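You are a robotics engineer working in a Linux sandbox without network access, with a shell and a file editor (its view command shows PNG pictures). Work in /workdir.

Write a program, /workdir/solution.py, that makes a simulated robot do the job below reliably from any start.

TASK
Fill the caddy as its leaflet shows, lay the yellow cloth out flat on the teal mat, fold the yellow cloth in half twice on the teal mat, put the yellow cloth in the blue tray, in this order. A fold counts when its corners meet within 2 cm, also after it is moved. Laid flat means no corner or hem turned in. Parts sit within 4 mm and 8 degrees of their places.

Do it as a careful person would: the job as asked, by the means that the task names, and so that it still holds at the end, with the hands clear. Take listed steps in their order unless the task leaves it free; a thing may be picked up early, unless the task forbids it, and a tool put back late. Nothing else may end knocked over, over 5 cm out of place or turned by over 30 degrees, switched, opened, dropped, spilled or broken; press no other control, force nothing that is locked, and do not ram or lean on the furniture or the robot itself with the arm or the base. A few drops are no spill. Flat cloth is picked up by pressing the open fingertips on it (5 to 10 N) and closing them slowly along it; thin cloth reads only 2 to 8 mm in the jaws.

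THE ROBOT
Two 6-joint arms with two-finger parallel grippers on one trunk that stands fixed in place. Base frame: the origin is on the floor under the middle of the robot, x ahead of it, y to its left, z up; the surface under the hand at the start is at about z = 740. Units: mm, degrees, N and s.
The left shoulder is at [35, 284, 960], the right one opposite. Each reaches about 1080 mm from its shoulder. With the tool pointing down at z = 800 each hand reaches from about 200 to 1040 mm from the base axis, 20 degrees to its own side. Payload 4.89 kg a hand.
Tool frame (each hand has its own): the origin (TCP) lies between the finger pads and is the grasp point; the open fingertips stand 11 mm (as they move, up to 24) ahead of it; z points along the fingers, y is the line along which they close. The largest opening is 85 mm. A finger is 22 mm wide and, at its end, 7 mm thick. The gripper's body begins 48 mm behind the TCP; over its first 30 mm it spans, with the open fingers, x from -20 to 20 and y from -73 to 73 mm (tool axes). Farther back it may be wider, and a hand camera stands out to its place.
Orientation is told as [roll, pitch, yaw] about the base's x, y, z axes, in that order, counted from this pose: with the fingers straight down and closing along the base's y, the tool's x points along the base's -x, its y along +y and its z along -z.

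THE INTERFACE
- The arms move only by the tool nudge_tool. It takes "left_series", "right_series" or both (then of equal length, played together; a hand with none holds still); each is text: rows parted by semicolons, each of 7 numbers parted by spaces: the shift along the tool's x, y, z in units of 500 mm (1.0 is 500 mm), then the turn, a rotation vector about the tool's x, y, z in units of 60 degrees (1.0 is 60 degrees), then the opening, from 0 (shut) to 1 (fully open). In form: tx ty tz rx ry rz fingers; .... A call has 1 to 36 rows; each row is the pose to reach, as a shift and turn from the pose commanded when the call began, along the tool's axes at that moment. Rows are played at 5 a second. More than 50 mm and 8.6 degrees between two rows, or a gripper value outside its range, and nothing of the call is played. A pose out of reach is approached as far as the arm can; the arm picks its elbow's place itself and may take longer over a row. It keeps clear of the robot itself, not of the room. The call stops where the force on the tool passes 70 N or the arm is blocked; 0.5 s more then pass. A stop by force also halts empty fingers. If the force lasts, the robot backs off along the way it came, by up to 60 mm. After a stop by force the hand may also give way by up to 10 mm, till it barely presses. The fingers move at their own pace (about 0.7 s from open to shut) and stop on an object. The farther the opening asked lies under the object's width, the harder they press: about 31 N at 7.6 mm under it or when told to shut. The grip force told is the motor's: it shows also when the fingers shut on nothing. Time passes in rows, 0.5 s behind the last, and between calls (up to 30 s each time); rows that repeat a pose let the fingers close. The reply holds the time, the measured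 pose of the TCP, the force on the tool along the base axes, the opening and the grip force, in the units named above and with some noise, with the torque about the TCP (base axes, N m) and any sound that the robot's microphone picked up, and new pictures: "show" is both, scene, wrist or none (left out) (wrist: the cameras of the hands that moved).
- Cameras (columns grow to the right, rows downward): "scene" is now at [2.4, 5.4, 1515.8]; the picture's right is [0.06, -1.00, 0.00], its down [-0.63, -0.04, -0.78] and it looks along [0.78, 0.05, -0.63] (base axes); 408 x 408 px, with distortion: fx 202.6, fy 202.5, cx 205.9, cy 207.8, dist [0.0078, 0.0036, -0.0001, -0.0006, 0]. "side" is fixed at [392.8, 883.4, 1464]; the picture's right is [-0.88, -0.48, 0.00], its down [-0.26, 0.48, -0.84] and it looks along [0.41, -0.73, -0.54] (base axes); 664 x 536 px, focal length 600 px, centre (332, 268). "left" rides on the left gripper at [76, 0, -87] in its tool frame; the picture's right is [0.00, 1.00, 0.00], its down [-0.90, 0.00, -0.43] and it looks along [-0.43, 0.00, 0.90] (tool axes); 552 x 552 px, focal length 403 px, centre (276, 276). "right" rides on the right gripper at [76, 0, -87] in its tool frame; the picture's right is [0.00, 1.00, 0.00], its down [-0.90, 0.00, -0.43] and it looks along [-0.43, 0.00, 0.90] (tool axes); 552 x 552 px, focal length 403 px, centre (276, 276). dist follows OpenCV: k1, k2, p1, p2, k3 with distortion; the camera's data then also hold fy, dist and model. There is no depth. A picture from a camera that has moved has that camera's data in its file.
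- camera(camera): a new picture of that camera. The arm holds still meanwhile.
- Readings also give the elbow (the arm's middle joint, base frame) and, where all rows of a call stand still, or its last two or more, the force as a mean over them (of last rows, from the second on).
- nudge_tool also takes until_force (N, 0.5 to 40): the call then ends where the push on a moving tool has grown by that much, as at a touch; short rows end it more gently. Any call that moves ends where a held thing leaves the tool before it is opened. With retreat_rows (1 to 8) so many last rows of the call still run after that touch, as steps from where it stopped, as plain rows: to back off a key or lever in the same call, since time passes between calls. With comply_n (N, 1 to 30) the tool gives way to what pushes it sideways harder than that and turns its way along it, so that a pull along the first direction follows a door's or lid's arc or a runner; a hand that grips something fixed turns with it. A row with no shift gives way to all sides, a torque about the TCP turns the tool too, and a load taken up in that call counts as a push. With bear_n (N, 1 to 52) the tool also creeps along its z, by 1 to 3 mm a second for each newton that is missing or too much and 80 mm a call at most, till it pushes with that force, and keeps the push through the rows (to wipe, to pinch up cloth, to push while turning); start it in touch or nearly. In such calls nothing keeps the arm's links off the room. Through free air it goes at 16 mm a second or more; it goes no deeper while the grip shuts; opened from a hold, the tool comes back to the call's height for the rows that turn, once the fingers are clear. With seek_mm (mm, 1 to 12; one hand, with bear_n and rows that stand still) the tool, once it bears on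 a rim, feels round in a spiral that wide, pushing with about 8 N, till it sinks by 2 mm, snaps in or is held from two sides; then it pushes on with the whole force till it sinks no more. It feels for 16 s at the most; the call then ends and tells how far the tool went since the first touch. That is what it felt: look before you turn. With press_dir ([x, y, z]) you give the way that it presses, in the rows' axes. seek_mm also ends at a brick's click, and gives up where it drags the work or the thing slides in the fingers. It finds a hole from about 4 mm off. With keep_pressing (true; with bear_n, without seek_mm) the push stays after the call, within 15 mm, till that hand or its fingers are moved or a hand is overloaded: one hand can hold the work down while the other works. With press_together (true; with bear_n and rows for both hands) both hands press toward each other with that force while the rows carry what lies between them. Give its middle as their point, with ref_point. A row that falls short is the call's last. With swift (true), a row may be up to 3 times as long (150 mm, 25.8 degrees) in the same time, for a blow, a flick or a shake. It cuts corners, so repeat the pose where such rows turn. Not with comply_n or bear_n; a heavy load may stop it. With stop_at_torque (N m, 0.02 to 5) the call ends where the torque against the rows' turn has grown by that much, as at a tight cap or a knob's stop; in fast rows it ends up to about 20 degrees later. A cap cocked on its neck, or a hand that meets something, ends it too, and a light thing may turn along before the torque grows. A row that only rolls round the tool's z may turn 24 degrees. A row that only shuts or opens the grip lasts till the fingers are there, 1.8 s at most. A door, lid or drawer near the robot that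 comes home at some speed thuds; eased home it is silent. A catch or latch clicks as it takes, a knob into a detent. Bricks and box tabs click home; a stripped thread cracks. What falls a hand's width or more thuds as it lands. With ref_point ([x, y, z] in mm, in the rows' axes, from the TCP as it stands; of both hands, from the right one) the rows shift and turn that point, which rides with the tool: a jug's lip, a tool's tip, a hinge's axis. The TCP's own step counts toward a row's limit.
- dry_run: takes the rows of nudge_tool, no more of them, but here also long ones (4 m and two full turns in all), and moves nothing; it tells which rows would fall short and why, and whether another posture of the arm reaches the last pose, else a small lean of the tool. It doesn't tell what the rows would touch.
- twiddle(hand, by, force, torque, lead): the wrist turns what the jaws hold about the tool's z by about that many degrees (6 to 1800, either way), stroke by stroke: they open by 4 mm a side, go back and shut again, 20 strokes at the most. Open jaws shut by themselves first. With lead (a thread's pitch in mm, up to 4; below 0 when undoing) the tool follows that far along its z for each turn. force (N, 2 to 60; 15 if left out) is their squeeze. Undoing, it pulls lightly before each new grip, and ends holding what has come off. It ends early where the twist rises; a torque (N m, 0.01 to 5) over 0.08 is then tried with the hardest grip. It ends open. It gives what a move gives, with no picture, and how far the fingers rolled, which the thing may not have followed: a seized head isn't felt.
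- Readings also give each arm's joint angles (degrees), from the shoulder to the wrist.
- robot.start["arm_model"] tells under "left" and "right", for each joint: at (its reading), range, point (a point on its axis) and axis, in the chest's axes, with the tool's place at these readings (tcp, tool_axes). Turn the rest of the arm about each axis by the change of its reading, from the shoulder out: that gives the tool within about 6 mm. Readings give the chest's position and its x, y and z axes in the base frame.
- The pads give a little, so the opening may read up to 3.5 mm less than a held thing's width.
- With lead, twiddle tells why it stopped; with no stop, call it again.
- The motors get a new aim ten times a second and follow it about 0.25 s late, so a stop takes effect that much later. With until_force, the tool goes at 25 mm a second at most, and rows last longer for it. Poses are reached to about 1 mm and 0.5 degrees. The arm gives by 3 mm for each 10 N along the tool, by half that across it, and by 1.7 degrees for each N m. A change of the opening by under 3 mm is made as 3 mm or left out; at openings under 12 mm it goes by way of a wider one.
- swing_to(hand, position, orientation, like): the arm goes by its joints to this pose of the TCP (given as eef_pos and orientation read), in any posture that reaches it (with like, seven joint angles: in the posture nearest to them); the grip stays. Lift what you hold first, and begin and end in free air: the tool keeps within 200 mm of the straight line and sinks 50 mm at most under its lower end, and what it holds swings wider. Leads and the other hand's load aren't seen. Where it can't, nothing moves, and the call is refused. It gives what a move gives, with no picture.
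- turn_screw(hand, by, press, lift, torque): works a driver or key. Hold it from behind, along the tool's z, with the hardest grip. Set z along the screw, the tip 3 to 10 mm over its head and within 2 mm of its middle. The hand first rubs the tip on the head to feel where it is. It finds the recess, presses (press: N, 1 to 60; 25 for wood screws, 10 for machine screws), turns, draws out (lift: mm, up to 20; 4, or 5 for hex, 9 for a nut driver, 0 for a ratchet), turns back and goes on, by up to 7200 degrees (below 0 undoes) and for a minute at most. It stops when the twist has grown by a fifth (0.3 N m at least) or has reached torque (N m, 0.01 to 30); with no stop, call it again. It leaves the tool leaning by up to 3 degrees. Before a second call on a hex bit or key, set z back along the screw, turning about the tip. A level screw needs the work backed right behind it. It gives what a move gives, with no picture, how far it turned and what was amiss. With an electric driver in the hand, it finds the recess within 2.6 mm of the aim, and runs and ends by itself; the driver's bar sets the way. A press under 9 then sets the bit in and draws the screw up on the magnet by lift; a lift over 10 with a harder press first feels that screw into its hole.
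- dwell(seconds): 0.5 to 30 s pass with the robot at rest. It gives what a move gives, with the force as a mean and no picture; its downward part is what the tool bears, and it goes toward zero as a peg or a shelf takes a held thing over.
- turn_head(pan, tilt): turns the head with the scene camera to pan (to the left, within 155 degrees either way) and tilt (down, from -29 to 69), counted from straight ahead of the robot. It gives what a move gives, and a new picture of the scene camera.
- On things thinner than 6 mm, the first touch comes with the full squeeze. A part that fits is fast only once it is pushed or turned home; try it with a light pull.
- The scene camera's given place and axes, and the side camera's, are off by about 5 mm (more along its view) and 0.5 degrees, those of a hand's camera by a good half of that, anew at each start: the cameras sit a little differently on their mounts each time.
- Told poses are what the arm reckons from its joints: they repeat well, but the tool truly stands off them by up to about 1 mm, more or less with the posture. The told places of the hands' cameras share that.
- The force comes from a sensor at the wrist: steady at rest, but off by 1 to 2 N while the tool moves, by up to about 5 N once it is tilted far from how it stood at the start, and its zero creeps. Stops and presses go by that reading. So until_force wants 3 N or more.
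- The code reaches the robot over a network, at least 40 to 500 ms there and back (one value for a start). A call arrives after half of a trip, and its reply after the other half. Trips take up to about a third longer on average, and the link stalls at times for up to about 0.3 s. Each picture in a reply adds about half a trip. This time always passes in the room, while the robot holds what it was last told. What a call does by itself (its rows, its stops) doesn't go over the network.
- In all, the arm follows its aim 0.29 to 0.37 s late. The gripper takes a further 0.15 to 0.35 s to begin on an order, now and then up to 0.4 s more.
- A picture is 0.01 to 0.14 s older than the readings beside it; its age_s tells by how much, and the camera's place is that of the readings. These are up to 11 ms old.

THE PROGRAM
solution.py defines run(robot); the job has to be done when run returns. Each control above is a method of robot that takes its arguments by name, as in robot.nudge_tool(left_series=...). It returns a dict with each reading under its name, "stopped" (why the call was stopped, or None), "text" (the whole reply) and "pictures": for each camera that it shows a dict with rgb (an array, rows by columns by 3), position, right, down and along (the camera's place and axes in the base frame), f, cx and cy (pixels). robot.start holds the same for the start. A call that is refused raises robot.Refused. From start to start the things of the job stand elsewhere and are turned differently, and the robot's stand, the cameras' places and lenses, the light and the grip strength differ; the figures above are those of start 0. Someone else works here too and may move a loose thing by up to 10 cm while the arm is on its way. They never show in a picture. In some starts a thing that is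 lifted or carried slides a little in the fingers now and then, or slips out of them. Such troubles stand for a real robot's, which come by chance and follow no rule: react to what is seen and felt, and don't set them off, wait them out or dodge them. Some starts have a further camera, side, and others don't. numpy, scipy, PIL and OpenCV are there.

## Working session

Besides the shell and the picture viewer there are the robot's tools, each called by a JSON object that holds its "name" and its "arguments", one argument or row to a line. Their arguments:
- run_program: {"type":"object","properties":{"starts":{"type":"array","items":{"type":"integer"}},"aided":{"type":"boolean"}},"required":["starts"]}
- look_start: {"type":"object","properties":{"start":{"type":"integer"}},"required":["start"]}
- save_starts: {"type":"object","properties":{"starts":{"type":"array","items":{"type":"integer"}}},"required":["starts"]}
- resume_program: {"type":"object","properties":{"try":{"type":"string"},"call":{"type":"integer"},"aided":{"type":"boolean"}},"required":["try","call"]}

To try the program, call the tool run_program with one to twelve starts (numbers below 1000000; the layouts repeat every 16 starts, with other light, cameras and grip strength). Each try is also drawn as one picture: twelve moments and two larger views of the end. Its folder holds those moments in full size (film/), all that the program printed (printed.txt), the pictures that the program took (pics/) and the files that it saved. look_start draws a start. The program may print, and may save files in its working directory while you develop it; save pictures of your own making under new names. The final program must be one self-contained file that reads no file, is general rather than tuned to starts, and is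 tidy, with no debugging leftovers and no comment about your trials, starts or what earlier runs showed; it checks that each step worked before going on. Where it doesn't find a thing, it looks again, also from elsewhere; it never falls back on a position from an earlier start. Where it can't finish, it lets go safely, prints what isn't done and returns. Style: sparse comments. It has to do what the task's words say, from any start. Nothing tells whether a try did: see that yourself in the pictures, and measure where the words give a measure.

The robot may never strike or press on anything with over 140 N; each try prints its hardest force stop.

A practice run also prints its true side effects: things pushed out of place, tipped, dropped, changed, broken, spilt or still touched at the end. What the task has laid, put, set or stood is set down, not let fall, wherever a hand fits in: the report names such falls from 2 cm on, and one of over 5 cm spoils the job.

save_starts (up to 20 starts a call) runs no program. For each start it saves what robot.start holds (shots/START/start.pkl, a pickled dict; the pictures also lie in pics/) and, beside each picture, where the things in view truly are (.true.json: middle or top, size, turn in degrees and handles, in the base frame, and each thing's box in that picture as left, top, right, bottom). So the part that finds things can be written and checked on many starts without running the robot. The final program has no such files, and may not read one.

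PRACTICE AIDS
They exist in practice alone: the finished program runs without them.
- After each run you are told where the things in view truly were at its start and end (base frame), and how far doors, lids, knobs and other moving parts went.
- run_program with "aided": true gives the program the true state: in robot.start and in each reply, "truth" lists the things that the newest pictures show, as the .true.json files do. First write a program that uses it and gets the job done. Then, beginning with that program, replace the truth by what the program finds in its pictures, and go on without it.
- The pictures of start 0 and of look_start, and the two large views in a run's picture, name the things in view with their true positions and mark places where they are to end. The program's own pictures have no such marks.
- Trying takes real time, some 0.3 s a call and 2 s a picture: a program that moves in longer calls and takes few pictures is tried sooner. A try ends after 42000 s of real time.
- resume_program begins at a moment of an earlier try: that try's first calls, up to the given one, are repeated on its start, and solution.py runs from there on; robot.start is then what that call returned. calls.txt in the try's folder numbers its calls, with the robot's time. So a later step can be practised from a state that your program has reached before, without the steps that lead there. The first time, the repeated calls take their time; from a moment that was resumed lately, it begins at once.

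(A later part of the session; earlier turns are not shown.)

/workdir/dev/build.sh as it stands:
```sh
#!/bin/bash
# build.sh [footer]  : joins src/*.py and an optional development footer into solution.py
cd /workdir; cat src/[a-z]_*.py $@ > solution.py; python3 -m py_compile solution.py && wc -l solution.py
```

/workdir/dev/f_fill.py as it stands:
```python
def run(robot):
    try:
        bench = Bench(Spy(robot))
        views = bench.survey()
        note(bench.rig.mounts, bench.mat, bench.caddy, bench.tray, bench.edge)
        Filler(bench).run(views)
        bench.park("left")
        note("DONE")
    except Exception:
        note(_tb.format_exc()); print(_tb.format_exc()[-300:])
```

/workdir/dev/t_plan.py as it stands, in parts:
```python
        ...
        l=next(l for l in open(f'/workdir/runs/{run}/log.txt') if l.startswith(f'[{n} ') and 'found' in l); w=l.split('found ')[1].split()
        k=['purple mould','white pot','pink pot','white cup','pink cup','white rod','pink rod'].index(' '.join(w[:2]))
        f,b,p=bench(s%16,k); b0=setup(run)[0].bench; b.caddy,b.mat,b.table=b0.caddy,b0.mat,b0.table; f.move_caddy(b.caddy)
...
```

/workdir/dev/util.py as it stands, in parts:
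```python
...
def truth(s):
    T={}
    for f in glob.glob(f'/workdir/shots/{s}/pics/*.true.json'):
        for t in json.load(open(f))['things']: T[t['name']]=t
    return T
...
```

{"name": "run_program", "arguments": {
  "starts": [0,2,7,12],
  "aided": true
}}

```text
start 0: the program ran to its end; ended at 672 s after 292 calls; force stops 0; side effects: none; picture: runs/078_start0/film.png
truly, at the start (base frame, mm): pouring caddy middle [871.0, 415.0, 762.0], turned 125.0 degrees; three-well mould middle [823.0, -18.0, 750.0], turned 68.0 degrees; pink silicone cup middle [654.0, -118.0, 773.0], turned -98.0 degrees; pink mica pot middle [838.0, 134.0, 762.0], turned 105.0 degrees; pink stirring rod middle [633.0, 283.0, 800.0], turned 4.0 degrees; white silicone cup middle [962.0, 85.0, 773.0], turned 92.0 degrees; white mica pot middle [765.0, 91.0, 762.0], turned -23.0 degrees; white stirring rod middle [629.0, 339.0, 800.0], turned 4.0 degrees; yellow cloth middle [979.0, -329.0, 760.0], its own corners [[910.0, -360.0, 743.0], [994.0, -433.0, 750.0], [1000.0, -312.0, 784.0], [946.0, -191.0, 741.0]], 27% lying open; teal mat top [820.0, 0.0, 742.0], turned -90.0 degrees; pour tray top [730.0, -335.0, 744.0], turned -90.0 degrees; rod block middle [631.0, 311.0, 757.0], turned -86.0 degrees; blue tray middle [730.0, -335.0, 751.0], turned -90.0 degrees
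truly, at the end (base frame, mm): pouring caddy middle [871.0, 415.0, 762.0], turned 125.0 degrees; three-well mould middle [910.0, 442.0, 760.0], turned 126.0 degrees; pink silicone cup middle [654.0, -118.0, 773.0], turned -98.0 degrees; pink mica pot middle [838.0, 122.0, 762.0], turned 124.0 degrees; pink stirring rod middle [633.0, 283.0, 800.0], turned 4.0 degrees; white silicone cup middle [962.0, 85.0, 773.0], turned 92.0 degrees; white mica pot middle [765.0, 91.0, 762.0], turned -23.0 degrees; white stirring rod middle [629.0, 339.0, 800.0], turned 4.0 degrees; yellow cloth middle [979.0, -329.0, 760.0], its own corners [[910.0, -360.0, 743.0], [994.0, -433.0, 750.0], [1000.0, -312.0, 784.0], [946.0, -191.0, 741.0]], 27% lying open; teal mat top [820.0, 0.0, 742.0], turned -90.0 degrees; pour tray top [730.0, -337.0, 744.0], turned -90.0 degrees; rod block middle [631.0, 311.0, 757.0], turned -86.0 degrees; blue tray middle [730.0, -337.0, 751.0], turned -90.0 degrees

start 2: the program ran to its end; ended at 856 s after 376 calls; force stops 0; side effects: none; picture: runs/078_start2/film.png
truly, at the start (base frame, mm): pouring caddy middle [872.0, 392.0, 762.0], turned -68.0 degrees; three-well mould middle [881.0, 78.0, 750.0], turned -19.0 degrees; pink silicone cup middle [729.0, 196.0, 773.0], turned -57.0 degrees; pink mica pot middle [854.0, -30.0, 762.0], turned -94.0 degrees; pink stirring rod middle [669.0, 284.0, 800.0], turned -21.0 degrees; white silicone cup middle [700.0, -109.0, 773.0], turned -5.0 degrees; white mica pot middle [870.0, 175.0, 762.0], turned -87.0 degrees; white stirring rod middle [689.0, 337.0, 800.0], turned -21.0 degrees; yellow cloth middle [958.0, -337.0, 766.0], its own corners [[901.0, -353.0, 746.0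], [967.0, -440.0, 749.0], [917.0, -349.0, 783.0], [956.0, -204.0, 741.0]], 22% lying open; teal mat top [820.0, 0.0, 742.0], turned -90.0 degrees; pour tray top [730.0, -335.0, 744.0], turned -90.0 degrees; rod block middle [679.0, 311.0, 757.0], turned -111.0 degrees; blue tray middle [730.0, -335.0, 751.0], turned -90.0 degrees
truly, at the end (base frame, mm): pouring caddy middle [872.0, 392.0, 762.0], turned -68.0 degrees; three-well mould middle [829.0, 375.0, 760.0], turned -68.0 degrees; pink silicone cup middle [729.0, 196.0, 773.0], turned -57.0 degrees; pink mica pot middle [854.0, -30.0, 762.0], turned -94.0 degrees; pink stirring rod middle [669.0, 284.0, 800.0], turned -21.0 degrees; white silicone cup middle [700.0, -109.0, 773.0], turned -5.0 degrees; white mica pot middle [869.0, 167.0, 762.0], turned -94.0 degrees; white stirring rod middle [689.0, 337.0, 800.0], turned -21.0 degrees; yellow cloth middle [958.0, -337.0, 766.0], its own corners [[901.0, -353.0, 746.0], [967.0, -440.0, 749.0], [917.0, -349.0, 783.0], [956.0, -204.0, 741.0]], 22% lying open; teal mat top [820.0, 0.0, 742.0], turned -90.0 degrees; pour tray top [730.0, -335.0, 744.0], turned -90.0 degrees; rod block middle [679.0, 311.0, 757.0], turned -111.0 degrees; blue tray middle [730.0, -335.0, 751.0], turned -90.0 degrees

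start 7: the program ran to its end; ended at 806 s after 359 calls; force stops 0; side effects: none; picture: runs/078_start7/film.png
truly, at the start (base frame, mm): pouring caddy middle [879.0, 517.0, 762.0], turned 165.0 degrees; three-well mould middle [808.0, -54.0, 750.0], turned -15.0 degrees; pink silicone cup middle [690.0, 229.0, 773.0], turned 69.0 degrees; pink mica pot middle [920.0, 185.0, 762.0], turned 30.0 degrees; pink stirring rod middle [651.0, 403.0, 800.0], turned -15.0 degrees; white silicone cup middle [761.0, 112.0, 773.0], turned -66.0 degrees; white mica pot middle [865.0, 99.0, 762.0], turned 176.0 degrees; white stirring rod middle [665.0, 457.0, 800.0], turned -15.0 degrees; yellow cloth middle [971.0, -245.0, 762.0], its own corners [[905.0, -247.0, 753.0], [953.0, -346.0, 748.0], [910.0, -248.0, 756.0], [1039.0, -139.0, 741.0]], 21% lying open; teal mat top [820.0, 100.0, 742.0], turned -90.0 degrees; pour tray top [730.0, -235.0, 744.0], turned -90.0 degrees; blue tray middle [730.0, -235.0, 751.0], turned -90.0 degrees; rod block middle [658.0, 430.0, 757.0], turned -105.0 degrees
truly, at the end (base frame, mm): pouring caddy middle [879.0, 517.0, 762.0], turned 165.0 degrees; three-well mould middle [890.0, 563.0, 760.0], turned 166.0 degrees; pink silicone cup middle [690.0, 229.0, 773.0], turned 69.0 degrees; pink mica pot middle [920.0, 185.0, 762.0], turned 30.0 degrees; pink stirring rod middle [651.0, 403.0, 800.0], turned -15.0 degrees; white silicone cup middle [761.0, 112.0, 773.0], turned -66.0 degrees; white mica pot middle [861.0, 92.0, 762.0], turned 172.0 degrees; white stirring rod middle [665.0, 457.0, 800.0], turned -15.0 degrees; yellow cloth middle [971.0, -245.0, 762.0], its own corners [[905.0, -247.0,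 753.0], [953.0, -346.0, 748.0], [910.0, -248.0, 756.0], [1039.0, -139.0, 741.0]], 21% lying open; teal mat top [820.0, 100.0, 742.0], turned -90.0 degrees; pour tray top [730.0, -235.0, 744.0], turned -90.0 degrees; rod block middle [658.0, 430.0, 757.0], turned -105.0 degrees; blue tray middle [730.0, -235.0, 751.0], turned -90.0 degrees

start 12: the program ran to its end; ended at 1034 s after 445 calls; force stops 0; side effects: none; picture: runs/078_start12/film.png
truly, at the start (base frame, mm): pouring caddy middle [889.0, 602.0, 762.0], turned 113.0 degrees; three-well mould middle [864.0, 256.0, 750.0], turned 130.0 degrees; pink silicone cup middle [755.0, 335.0, 773.0], turned -108.0 degrees; pink mica pot middle [757.0, 64.0, 762.0], turned 136.0 degrees; pink stirring rod middle [675.0, 451.0, 800.0], turned -3.0 degrees; white silicone cup middle [638.0, 193.0, 773.0], turned 22.0 degrees; white mica pot middle [764.0, 219.0, 762.0], turned 32.0 degrees; white stirring rod middle [678.0, 507.0, 800.0], turned -3.0 degrees; yellow cloth middle [1006.0, -96.0, 763.0], its own corners [[933.0, -108.0, 741.0], [1002.0, -208.0, 748.0], [972.0, -177.0, 767.0], [1030.0, 46.0, 745.0]], 23% lying open; teal mat top [820.0, 200.0, 742.0], turned -90.0 degrees; pour tray top [730.0, -135.0, 744.0], turned -90.0 degrees; blue tray middle [730.0, -135.0, 751.0], turned -90.0 degrees; rod block middle [676.0, 479.0, 757.0], turned -93.0 degrees
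truly, at the end (base frame, mm): pouring caddy middle [889.0, 603.0, 762.0], turned 113.0 degrees; three-well mould middle [933.0, 621.0, 760.0], turned 113.0 degrees; pink silicone cup middle [755.0, 335.0, 773.0], turned -108.0 degrees; pink mica pot middle [805.0, 144.0, 762.0], turned -169.0 degrees; pink stirring rod middle [669.0, 454.0, 800.0], turned -6.0 degrees; white silicone cup middle [642.0, 194.0, 773.0], turned 23.0 degrees; white mica pot middle [764.0, 219.0, 762.0], turned 32.0 degrees; white stirring rod middle [675.0, 509.0, 800.0], turned -6.0 degrees; yellow cloth middle [1006.0, -96.0, 763.0], its own corners [[933.0, -108.0, 741.0], [1002.0, -208.0, 748.0], [972.0, -177.0, 767.0], [1030.0, 46.0, 745.0]], 23% lying open; teal mat top [820.0, 200.0, 742.0], turned -90.0 degrees; pour tray top [730.0, -135.0, 744.0], turned -90.0 degrees; rod block middle [672.0, 482.0, 757.0], turned -96.0 degrees; blue tray middle [730.0, -135.0, 751.0], turned -90.0 degrees
```

```bash
cd /workdir; for n in 0 2 7 12; do echo "== $n: $(grep -c 'bring' runs/078_start$n/log.txt) brings, $(grep -c DROPPED runs/078_start$n/log.txt) drops, $(grep -c LOST runs/078_start$n/log.txt) lost"; done; grep -E "bring|LOST|DROPPED|stopped" runs/078_start0/log.txt | sed -E 's/ [0-9]+s [0-9]+r\]/]/; s/purple mould //; s/\.0\b//g' | cut -c1-120; python3 - <<'E'
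import json
last=None
for k,l in enumerate(open('runs/078_start0/truth.jsonl')):
    d=json.loads(l); T=d if isinstance(d,list) else d.get('truth')
    if isinstance(T,list) and T and not isinstance(T[0],dict): n=T[0]; T=T[-1]
    else: n=d.get('n',k) if isinstance(d,dict) else k
    for t in T or []:
        if t['name']=='blue tray' and t['centre']!=last: print(n,t['centre']); last=t['centre']
E
head -c 200 runs/078_start0/truth.jsonl
```

```text
== 0: 11 brings, 5 drops, 6 lost
== 2: 14 brings, 5 drops, 7 lost
== 7: 14 brings, 5 drops, 5 lost
== 12: 18 brings, 5 drops, 7 lost
[27] bring left False (44.22, 5, 9, 17, 30, 133, 0, 8) 292 360 [824.4 -18.1 757.8 112 0 -180 ] | 
[53] bring left False (44.22, 5, 9, 17, -30, 133, 0, 8) 179 0 [711.9 10.9 757.8 179 0 -180 ] | 
[81] bring left True (46, 5, 11.5, 17, 0, 0, 0, 19) 361 305 [710.2 10.3 741.8 180.5 0 0 ] | 
[88] DROPPED part | 
[88] LOST [641.9 -151.2 825.3 -164.7 0.1 -0.2] | 
[105] bring left False (46, 5, 11.5, 17, 0, 0, 25, 26) 320 410 [685.5 -222.3 757 180.4 -47.1 -0.3] | 
[110] lifted 40.1 0.1 stopped in row 3 (left hand): the held thing left the tool; the commanded pose is now the measured
[110] LOST [684.7 -224.3 769.5 -179.5 -47.1 -0.1] | 
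[127] bring left True (46, 5, 11.5, 17, 0, -17, 0, 19) 358 305 [696.2 -211.6 751.6 177.5 -30.7 0.5] | 
[134] DROPPED part | 
[134] LOST [820.8 148.5 806.3 -146 0.4 -0.1] | 
[151] bring left False (45.95, 5, 9, 17, -12, 227, 0, 8) 325 180 [790.1 198 757.8 145.2 0 -180 ] | 
[179] bring left True (46, 5, 11.5, 17, 0, 0, 0, 19) 3 305 [691.9 -12.9 741.8 -176.8 0 0 ] | 
[186] DROPPED part | 
[186] LOST [825.6 156.9 805 -158.6 -0 0 ] | 
[203] bring left False (45.95, 5, 9, 17, 12, 227, 0, 8) -33 180 [793.9 203.8 755.8 -32.9 0 -180 ] | 
[231] bring left True (46, 5, 11.5, 17, 0, 0, 0, 19) 364 305 [692.2 -14.2 741.8 183.7 0 0 ] | 
[238] DROPPED caddy | 
[238] LOST [869.7 335 805.5 -162.5 -0.4 -0.2] | 
[255] bring left True (46, 5, 11.5, 17, 0, 0, 0, 10) 14 305 [872.1 326 763.3 -166.3 -1.2 0.3] | 
[262] DROPPED caddy | 
[262] LOST [863.4 455.8 805.3 -166.3 -0.2 0 ] | 
[279] bring left True (46, 5, 11.5, 17, 0, 9, 0, 19) 13 305 [863.9 455.2 758.5 -166.7 -4.1 5.3] | 
3 [730.0, -335.0, 751.0]
92 [730.0, -336.0, 751.0]
114 [730.0, -337.0, 751.0]
{"n": 1, "name": "nudge_tool", "opts": {}, "stopped": null, "left_eef_pos": [584.0, 185.2, 1053.8], "left_orientation": [0.0, 0.0, 0.0], "left_wrist_force": [0.0, 0.1, -0.5], "left_ft_torque": [-0.01,
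```

```bash
cd /workdir; cp -r src dev/old/src_078; dev/build.sh dev/f_common.py dev/f_slip.py dev/f_fill.py
```

```text
2453 solution.py
```

{"name": "run_program", "arguments": {
  "starts": [1,4,8,14],
  "aided": true
}}

```text
start 1: the program ran to its end; ended at 1159 s after 498 calls; force stops 0; side effects: none; picture: runs/079_start1/film.png
truly, at the start (base frame, mm): pouring caddy middle [867.0, 452.0, 762.0], turned -172.0 degrees; three-well mould middle [768.0, 32.0, 750.0], turned -7.0 degrees; pink silicone cup middle [750.0, 111.0, 773.0], turned 74.0 degrees; pink mica pot middle [704.0, -55.0, 762.0], turned 145.0 degrees; pink stirring rod middle [663.0, 392.0, 800.0], turned -19.0 degrees; white silicone cup middle [860.0, 281.0, 773.0], turned 78.0 degrees; white mica pot middle [760.0, 190.0, 762.0], turned -24.0 degrees; white stirring rod middle [681.0, 445.0, 800.0], turned -19.0 degrees; yellow cloth middle [964.0, -273.0, 759.0], its own corners [[906.0, -261.0, 741.0], [949.0, -367.0, 741.0], [938.0, -366.0, 764.0], [1051.0, -158.0, 741.0]], 28% lying open; teal mat top [820.0, 100.0, 742.0], turned -90.0 degrees; pour tray top [730.0, -235.0, 744.0], turned -90.0 degrees; blue tray middle [730.0, -235.0, 751.0], turned -90.0 degrees; rod block middle [672.0, 418.0, 757.0], turned -109.0 degrees
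truly, at the end (base frame, mm): pouring caddy middle [867.0, 451.0, 762.0], turned -172.0 degrees; three-well mould middle [861.0, 497.0, 760.0], turned -171.0 degrees; pink silicone cup middle [949.0, 421.0, 783.0], turned 17.0 degrees; pink mica pot middle [945.0, 509.0, 772.0], turned -13.0 degrees; pink stirring rod middle [897.0, 405.0, 807.0], turned 78.0 degrees; white silicone cup middle [795.0, 398.0, 783.0], turned 86.0 degrees; white mica pot middle [775.0, 486.0, 772.0], turned -31.0 degrees; white stirring rod middle [850.0, 398.0, 807.0], turned 93.0 degrees; yellow cloth middle [964.0, -273.0, 759.0], its own corners [[906.0, -261.0, 741.0], [949.0, -367.0, 741.0], [938.0, -366.0, 764.0], [1051.0, -158.0, 741.0]], 28% lying open; teal mat top [820.0, 100.0, 742.0], turned -90.0 degrees; pour tray top [730.0, -235.0, 744.0], turned -90.0 degrees; rod block middle [672.0, 418.0, 757.0], turned -109.0 degrees; blue tray middle [730.0, -235.0, 751.0], turned -90.0 degrees

start 4: the program ran to its end; ended at 1907 s after 745 calls; force stops 0; side effects: none; picture: runs/079_start4/film.png
truly, at the start (base frame, mm): pouring caddy middle [876.0, 397.0, 762.0], turned -30.0 degrees; three-well mould middle [870.0, 27.0, 750.0], turned 90.0 degrees; pink silicone cup middle [750.0, 107.0, 773.0], turned -6.0 degrees; pink mica pot middle [736.0, -65.0, 762.0], turned 111.0 degrees; pink stirring rod middle [673.0, 272.0, 800.0], turned 5.0 degrees; white silicone cup middle [656.0, 150.0, 773.0], turned -59.0 degrees; white mica pot middle [900.0, 182.0, 762.0], turned 57.0 degrees; white stirring rod middle [669.0, 328.0, 800.0], turned 5.0 degrees; yellow cloth middle [992.0, -373.0, 761.0], its own corners [[938.0, -397.0, 747.0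], [1024.0, -474.0, 755.0], [1074.0, -416.0, 786.0], [963.0, -240.0, 741.0]], 25% lying open; teal mat top [820.0, 0.0, 742.0], turned -90.0 degrees; pour tray top [730.0, -335.0, 744.0], turned -90.0 degrees; rod block middle [671.0, 300.0, 757.0], turned -85.0 degrees; blue tray middle [730.0, -335.0, 751.0], turned -90.0 degrees
truly, at the end (base frame, mm): pouring caddy middle [876.0, 397.0, 762.0], turned -30.0 degrees; three-well mould middle [853.0, 356.0, 760.0], turned -30.0 degrees; pink silicone cup middle [830.0, 472.0, 783.0], turned -148.0 degrees; pink mica pot middle [778.0, 399.0, 772.0], turned -108.0 degrees; pink stirring rod middle [881.0, 452.0, 807.0], turned -133.0 degrees; white silicone cup middle [965.0, 394.0, 783.0], turned -78.0 degrees; white mica pot middle [770.0, 131.0, 763.0], turned -88.0 degrees; white stirring rod middle [922.0, 428.0, 807.0], turned -17.0 degrees; yellow cloth middle [992.0, -373.0, 761.0], its own corners [[938.0, -397.0, 747.0], [1024.0, -474.0, 755.0], [1074.0, -416.0, 786.0], [963.0, -240.0, 741.0]], 25% lying open; teal mat top [820.0, 0.0, 742.0], turned -90.0 degrees; pour tray top [730.0, -335.0, 744.0], turned -90.0 degrees; rod block middle [670.0, 300.0, 757.0], turned -84.0 degrees; blue tray middle [730.0, -335.0, 751.0], turned -90.0 degrees

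start 8: the program ran to its end; ended at 993 s after 430 calls; force stops 0; side effects: pour rod pink on the floor; picture: runs/079_start8/film.png
truly, at the start (base frame, mm): pouring caddy middle [869.0, 429.0, 762.0], turned 25.0 degrees; three-well mould middle [798.0, 189.0, 750.0], turned 57.0 degrees; pink silicone cup middle [678.0, 8.0, 773.0], turned -138.0 degrees; pink mica pot middle [901.0, 15.0, 762.0], turned -165.0 degrees; pink stirring rod middle [659.0, 371.0, 800.0], turned -9.0 degrees; white silicone cup middle [646.0, 181.0, 773.0], turned 12.0 degrees; white mica pot middle [792.0, 15.0, 762.0], turned 128.0 degrees; white stirring rod middle [667.0, 426.0, 800.0], turned -9.0 degrees; yellow cloth middle [955.0, -251.0, 757.0], its own corners [[892.0, -263.0, 741.0], [957.0, -366.0, 741.0], [973.0, -349.0, 762.0], [1005.0, -122.0, 742.0]], 31% lying open; teal mat top [820.0, 50.0, 742.0], turned -90.0 degrees; pour tray top [730.0, -285.0, 744.0], turned -90.0 degrees; rod block middle [663.0, 398.0, 757.0], turned -99.0 degrees; blue tray middle [730.0, -285.0, 751.0], turned -90.0 degrees
truly, at the end (base frame, mm): pouring caddy middle [869.0, 429.0, 762.0], turned 25.0 degrees; three-well mould middle [887.0, 384.0, 764.0], turned 26.0 degrees; pink silicone cup middle [781.0, 434.0, 783.0], turned 65.0 degrees; pink mica pot middle [811.0, 350.0, 772.0], turned -139.0 degrees; pink stirring rod middle [66.0, 288.0, 5.0], turned -103.0 degrees; white silicone cup middle [-567.0, 615.0, 25.0], turned 79.0 degrees; white mica pot middle [967.0, 423.0, 772.0], turned -82.0 degrees; white stirring rod middle [870.0, 484.0, 807.0], turned -26.0 degrees; yellow cloth middle [955.0, -251.0, 757.0], its own corners [[892.0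, -263.0, 741.0], [957.0, -366.0, 741.0], [973.0, -349.0, 762.0], [1005.0, -122.0, 742.0]], 31% lying open; teal mat top [820.0, 50.0, 742.0], turned -90.0 degrees; pour tray top [730.0, -285.0, 744.0], turned -90.0 degrees; rod block middle [663.0, 398.0, 757.0], turned -99.0 degrees; blue tray middle [730.0, -285.0, 751.0], turned -90.0 degrees

start 14: the program ran to its end; ended at 1019 s after 445 calls; force stops 0; side effects: none; picture: runs/079_start14/film.png
truly, at the start (base frame, mm): pouring caddy middle [852.0, 527.0, 762.0], turned -167.0 degrees; three-well mould middle [892.0, 170.0, 750.0], turned 21.0 degrees; pink silicone cup middle [903.0, 333.0, 773.0], turned 5.0 degrees; pink mica pot middle [736.0, 61.0, 762.0], turned -141.0 degrees; pink stirring rod middle [666.0, 520.0, 800.0], turned -9.0 degrees; white silicone cup middle [732.0, 235.0, 773.0], turned -31.0 degrees; white mica pot middle [846.0, 250.0, 762.0], turned 179.0 degrees; white stirring rod middle [674.0, 576.0, 800.0], turned -9.0 degrees; yellow cloth middle [996.0, -112.0, 762.0], its own corners [[936.0, -151.0, 743.0], [1026.0, -217.0, 753.0], [964.0, -186.0, 774.0], [970.0, 19.0, 748.0]], 21% lying open; teal mat top [820.0, 200.0, 742.0], turned -90.0 degrees; pour tray top [730.0, -135.0, 744.0], turned -90.0 degrees; rod block middle [670.0, 548.0, 757.0], turned -99.0 degrees; blue tray middle [730.0, -135.0, 751.0], turned -90.0 degrees
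truly, at the end (base frame, mm): pouring caddy middle [852.0, 527.0, 762.0], turned -167.0 degrees; three-well mould middle [841.0, 574.0, 760.0], turned -166.0 degrees; pink silicone cup middle [937.0, 503.0, 783.0], turned 100.0 degrees; pink mica pot middle [926.0, 592.0, 772.0], turned -84.0 degrees; pink stirring rod middle [887.0, 484.0, 807.0], turned -78.0 degrees; white silicone cup middle [786.0, 469.0, 783.0], turned 103.0 degrees; white mica pot middle [759.0, 554.0, 772.0], turned 29.0 degrees; white stirring rod middle [840.0, 474.0, 807.0], turned -128.0 degrees; yellow cloth middle [996.0, -112.0, 762.0], its own corners [[936.0, -151.0, 743.0], [1026.0, -217.0, 753.0], [964.0, -186.0, 774.0], [970.0, 19.0, 748.0]], 21% lying open; teal mat top [820.0, 200.0, 742.0], turned -90.0 degrees; pour tray top [730.0, -135.0, 744.0], turned -90.0 degrees; rod block middle [673.0, 559.0, 757.0], turned -99.0 degrees; blue tray middle [730.0, -135.0, 751.0], turned -90.0 degrees
```

```bash
cd /workdir; f(){ sed -E 's/ [0-9]+s [0-9]+r\]/]/; s/purple mould //; s/\.0\b//g' | cut -c1-140; }; echo == 4; awk '/bring white pot/{p=1} /GIVEN UP/{print; exit} p' runs/079_start4/log.txt | grep -E "bring|LOST|DROPPED|stopped|truth|GIVEN|down|gripped|confirm" | f | head -70; echo == 8;  grep -E "bring|LOST|DROPPED|stopped|GIVEN|down|confirm|hold|caddy" runs/079_start8/log.txt | f | head -70
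```

```text
== 4
[152] bring white pot left True (41.5, 5, 32, 7, 0, 0, 0, 19) 350 359 [902 180.9 742.7 0 0 0 ] | 
[157] gripped 42 19.4 None | 
[159] DROPPED white pot 5 10 | 
[159] LOST [927.6 312.4 798.8 -1.1 -0.2 0 ] | 
[170] truth [872, 216, 760], 180) off 0.9 tilt 178 | 
[176] truth [872, 216, 760], 180) off 1.2 tilt 179 | 
[176] bring white pot right False (40.6, 5, 12.29, 16, 0, -133, 0, 10) 290 315 [872.7 216.2 781.4 0 -0 180 ] | 
[181] gripped 40 18.9 None | 
[187] down [-0.1 0.2 -0.1] [1.5 0.4 1.7] | 
[199] truth [693, 12, 763], 88) off 0.8 tilt 89 | 
[205] truth [693, 12, 763], 88) off 0.4 tilt 87 | 
[205] bring white pot right False (41.5, 5, 32, 7, 0, 47, 0, 19) 135 20 [707.5 -2.8 762.7 134.5 -63.2 -62.1] | 
[210] gripped 36.4 0.1 None | 
[211] LOST [707.3 -3.1 788.7 134.5 -63.2 -62.1] | 
[223] truth [641, 74, 763], 88) off 1.6 tilt 86 | 
[229] truth [641, 74, 763], 88) off 0.7 tilt 88 | 
[229] bring white pot left False (41, 5, 20.5, 7, 0, -90, 0, 10) 295 360 [649.7 56.1 762.7 114.9 -80.4 -37.3] | 
[234] gripped 41.7 18.8 None | 
[239] down [0.5 -0.3 -0.2] [0.4 0.4 1.4] | 
[250] truth [851, 130, 763], 88) off 1.1 tilt 87 | 
[256] truth [851, 130, 763], 88) off 0.6 tilt 88 | 
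[256] bring white pot left False (41, 5, 20.5, 7, 0, -90, 0, 10) 0 360 [872 130.2 762.7 -179.6 0.6 -88.6] | 
[260] gripped 41.7 18.9 None | 
[265] down [-0.4 -0.3 -0.2] [0.2 0.6 1.2] | 
[276] truth [849, 130, 763], 88) off 1.2 tilt 87 | 
[282] truth [849, 130, 763], 88) off 1.6 tilt 90 | 
[282] bring pink cup right False (55, 16, 52, 7, 0, 0, 0, 19) 30 30 [749.9 107.8 742.7 0 0 0 ] | 
[288] gripped 42.8 9.7 None | 
[293] down [0.6 0.1 -0.2] [-0.3 0.1 1.9] | 
[305] truth [849, 130, 763], 88) off 1.4 tilt 87 | 
[311] truth [849, 130, 763], 88) off 1 tilt 88 | 
[311] bring white pot left False (41, 5, 20.5, 7, 0, -90, 0, 10) 359 360 [870.4 130 762.7 179.3 -1.1 -88.6] | 
[315] gripped 41.7 20.6 None | 
[320] down [0.1 -0.2 0.1] [-0.1 0.3 1.2] | 
[331] truth [770, 131, 763], 88) off 1 tilt 87 | 
[337] truth [770, 131, 763], 88) off 1 tilt 88 | 
[337] bring white pot left False (41, 5, 20.5, 7, 0, -90, 0, 10) 360 360 [791.4 130.6 762.7 179.7 -0.5 -88.6] | 
[341] gripped 41.7 20.9 None | 
[346] down [-0.1 -0 0.3] [0.4 0.5 1.1] | 
[357] truth [770, 131, 763], 88) off 0.7 tilt 89 | 
[363] truth [770, 131, 763], 88) off 0.6 tilt 89 | 
[363] bring pink cup right False (55, 16, 52, 7, 0, 0, 0, 19) 30 30 [690.5 50.5 742.7 0 0 0 ] | 
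[369] gripped 42.8 10.3 None | 
[374] down [0.5 -0.2 0 ] [0.7 -1.1 1.3] | 
[386] truth [770, 131, 763], 88) off 0.6 tilt 87 | 
[392] truth [770, 131, 763], 88) off 0.8 tilt 89 | 
[392] bring white pot left False (41, 5, 20.5, 7, 0, -90, 0, 10) 0 360 [791 130.8 762.7 -179.7 0.5 -88.6] | 
[396] gripped 41.7 20.3 None | 
[401] down [0.4 0.1 0.2] [0.1 -0.1 1.1] | 
[412] truth [770, 131, 763], 88) off 0.9 tilt 87 | 
[418] truth [770, 131, 763], 88) off 1 tilt 89 | 
[418] GIVEN UP white pot too many tries [770, 131, 763], 88, -88) | 
== 8
[27] bring left True (46, 5, 11.5, 17, 0, 0, 0, 19) 57 25 [798.2 188.9 742.6 57 0 0 ] | 
[34] DROPPED 9 14 | 
[34] LOST [890.6 387.2 796.4 25.5 -0.3 0.3] | 
[92] GIVEN UP search cut short: purple mould [887, 384, 764], 6, 26) | 
[92] bring white pot left True (41.5, 5, 32, 7, 0, 0, 0, 19) 340 365 [792.4 15.2 742.6 0 0 0 ] | 
[99] DROPPED white pot 15 23 | 
[99] LOST [949 380.9 812.4 3.1 -0.1 0.3] | 
[116] bring white pot left True (41.5, 5, 32, 7, 0, 0, 0, 19) 290 365 [908.6 331.6 740.6 0 -0 0 ] | 
[124] hold 1 [1.1 -0 0 0 0 0 ] | 
[124] caddy [-0.2 -0.4 0 -0 ] [1 1] | 
[126] down [-0.1 0 0 ] [0.3 0.2 0.6] | 
[129] confirm True [-0.2 -0 0 0 ] | 
[129] bring pink pot left True (41.5, 5, 32, 7, 0, 9, 0, 19) 340 365 [901.4 15.4 742.6 0 0 0 ] | 
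[136] DROPPED pink pot 1 19 | 
[136] LOST [883.4 81.2 812.2 -15.2 -0.2 -0.3] | 
[153] bring pink pot left True (41.5, 5, 32, 7, 0, 9, 0, 19) 340 365 [891.2 -24.2 742.6 0 -0 0 ] | 
[160] hold 1 [0.4 -0.2 0 0 0 0 ] | 
[160] caddy [-0.6 0.6 0 0.1] [1 1] | 
[162] down [-0.4 0.2 -0.2] [0.5 0.3 1.1] | 
[165] confirm True [-0.6 0.1 0 0 ] | 
[165] bring white cup left True (55, 16, 52, 7, 0, 0, 0, 19) 350 375 [646 181.3 742.6 0 0 0 ] | 
[172] DROPPED white cup 12 23 | 
[172] LOST [811.5 432.5 810.5 9.8 -0.2 0.3] | 
[189] bring white cup left False (45.16, 16, 6.2, 16, 0, -81, 0, 10) 50 360 [743.7 390.2 762.5 -129.6 65.2 -54 ] | 
[195] stopped stopped in row 16 (left hand): the held thing left the tool; the commanded pose is now the measured one | 
[195] LOST [721.4 158.7 788 -0.2 -0.2 -84.6] | 
[236] GIVEN UP white cup search cut short: white cup [-567, 615, 25], 84, 79) | 
[236] bring pink cup left True (55, 16, 52, 7, 0, 0, 0, 19) 340 375 [678 7.2 742.6 0 0 0 ] | 
[243] DROPPED pink cup 19 26 | 
[243] LOST [780.1 434.7 844.3 15.8 -0.1 0.3] | 
[260] bring pink cup right False (55, 16, 52, 7, 0, 47, 0, 19) -106 20 [759.9 350.8 762.4 -105.9 81.4 -23.1] | 
[268] hold 0.44 [4.7 -0.1 -1.7 0 1.5 -4.1] | 
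[270] down [0.3 0.6 3.1] [0.2 2.7 -0.6] | 
[272] bring pink cup left True (55, 16, 52, 7, 0, 0, 0, 19) 330 375 [690.8 -40.4 742.6 0 0 0 ] | 
[281] hold 0.87 [0.4 -0.2 0 0 0 0 ] | 
[281] caddy [0.5 0.1 0 0 ] [1 1] | 
[283] down [-0.1 -0.3 -0.1] [0 0.2 1 ] | 
[286] confirm True [-0.1 -0 0 0 ] | 
[286] bring white rod left True (9, 7, 92, 10, 0, 0, 0, 19) 40 325 [667.3 426 745.6 0 0 0 ] | 
[293] DROPPED white rod 6 13 | 
[293] LOST [826.3 519.6 805.8 -20.7 0.2 0.3] | 
[312] bring white rod left True (9, 7, 92, 10, 0, -47, 0, 19) 14 285 [872.3 548.9 745.1 -166 21.8 -87.3] | 
[319] caddy [0.9 -0.4 0 -0.1] [0 0.3] | 
[322] stopped stopped in row 20 (left hand): the held thing left the tool; the commanded pose is now the measured one | 
[322] LOST [873 473 807.5 -74.4 0.1 0.2] | 
[341] bring white rod left True (9, 7, 92, 10, 0, 47, 0, 19) 117 325 [873.4 436.8 757.1 117 -80.2 -40.8] | 
[349] hold 0.97 [0 0.7 1.9 0 0.3 -0.2] | 
[349] caddy [0.4 -0.4 0 -0 ] [1 1] | 
[351] down [0.4 -0.1 1.6] [-0.8 -0.3 0.3] | 
[354] confirm 1 | 
[354] bring pink rod left True (9, 7, 92, 10, 0, 0, 0, 19) 10 345 [658.8 370.7 745.6 0 0 0 ] | 
[361] DROPPED pink rod 7 13 | 
[361] LOST [799.4 481.5 805.8 -11.1 -0 0.3] | 
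[380] bring pink rod left False (9, 7, 2.2, 19, 0, 90, 0, 6) 366 180 [762.5 508 745 16.2 -25.1 86.4] | 
[386] stopped stopped in row 21 (left hand): the held thing left the tool; the commanded pose is now the measured one | 
[386] LOST [630 217.4 852.2 -100.9 89.3 -10 ] | 
[429] GIVEN UP pink rod search cut short: pink rod [66, 288, 5], 90, -103) | 
```

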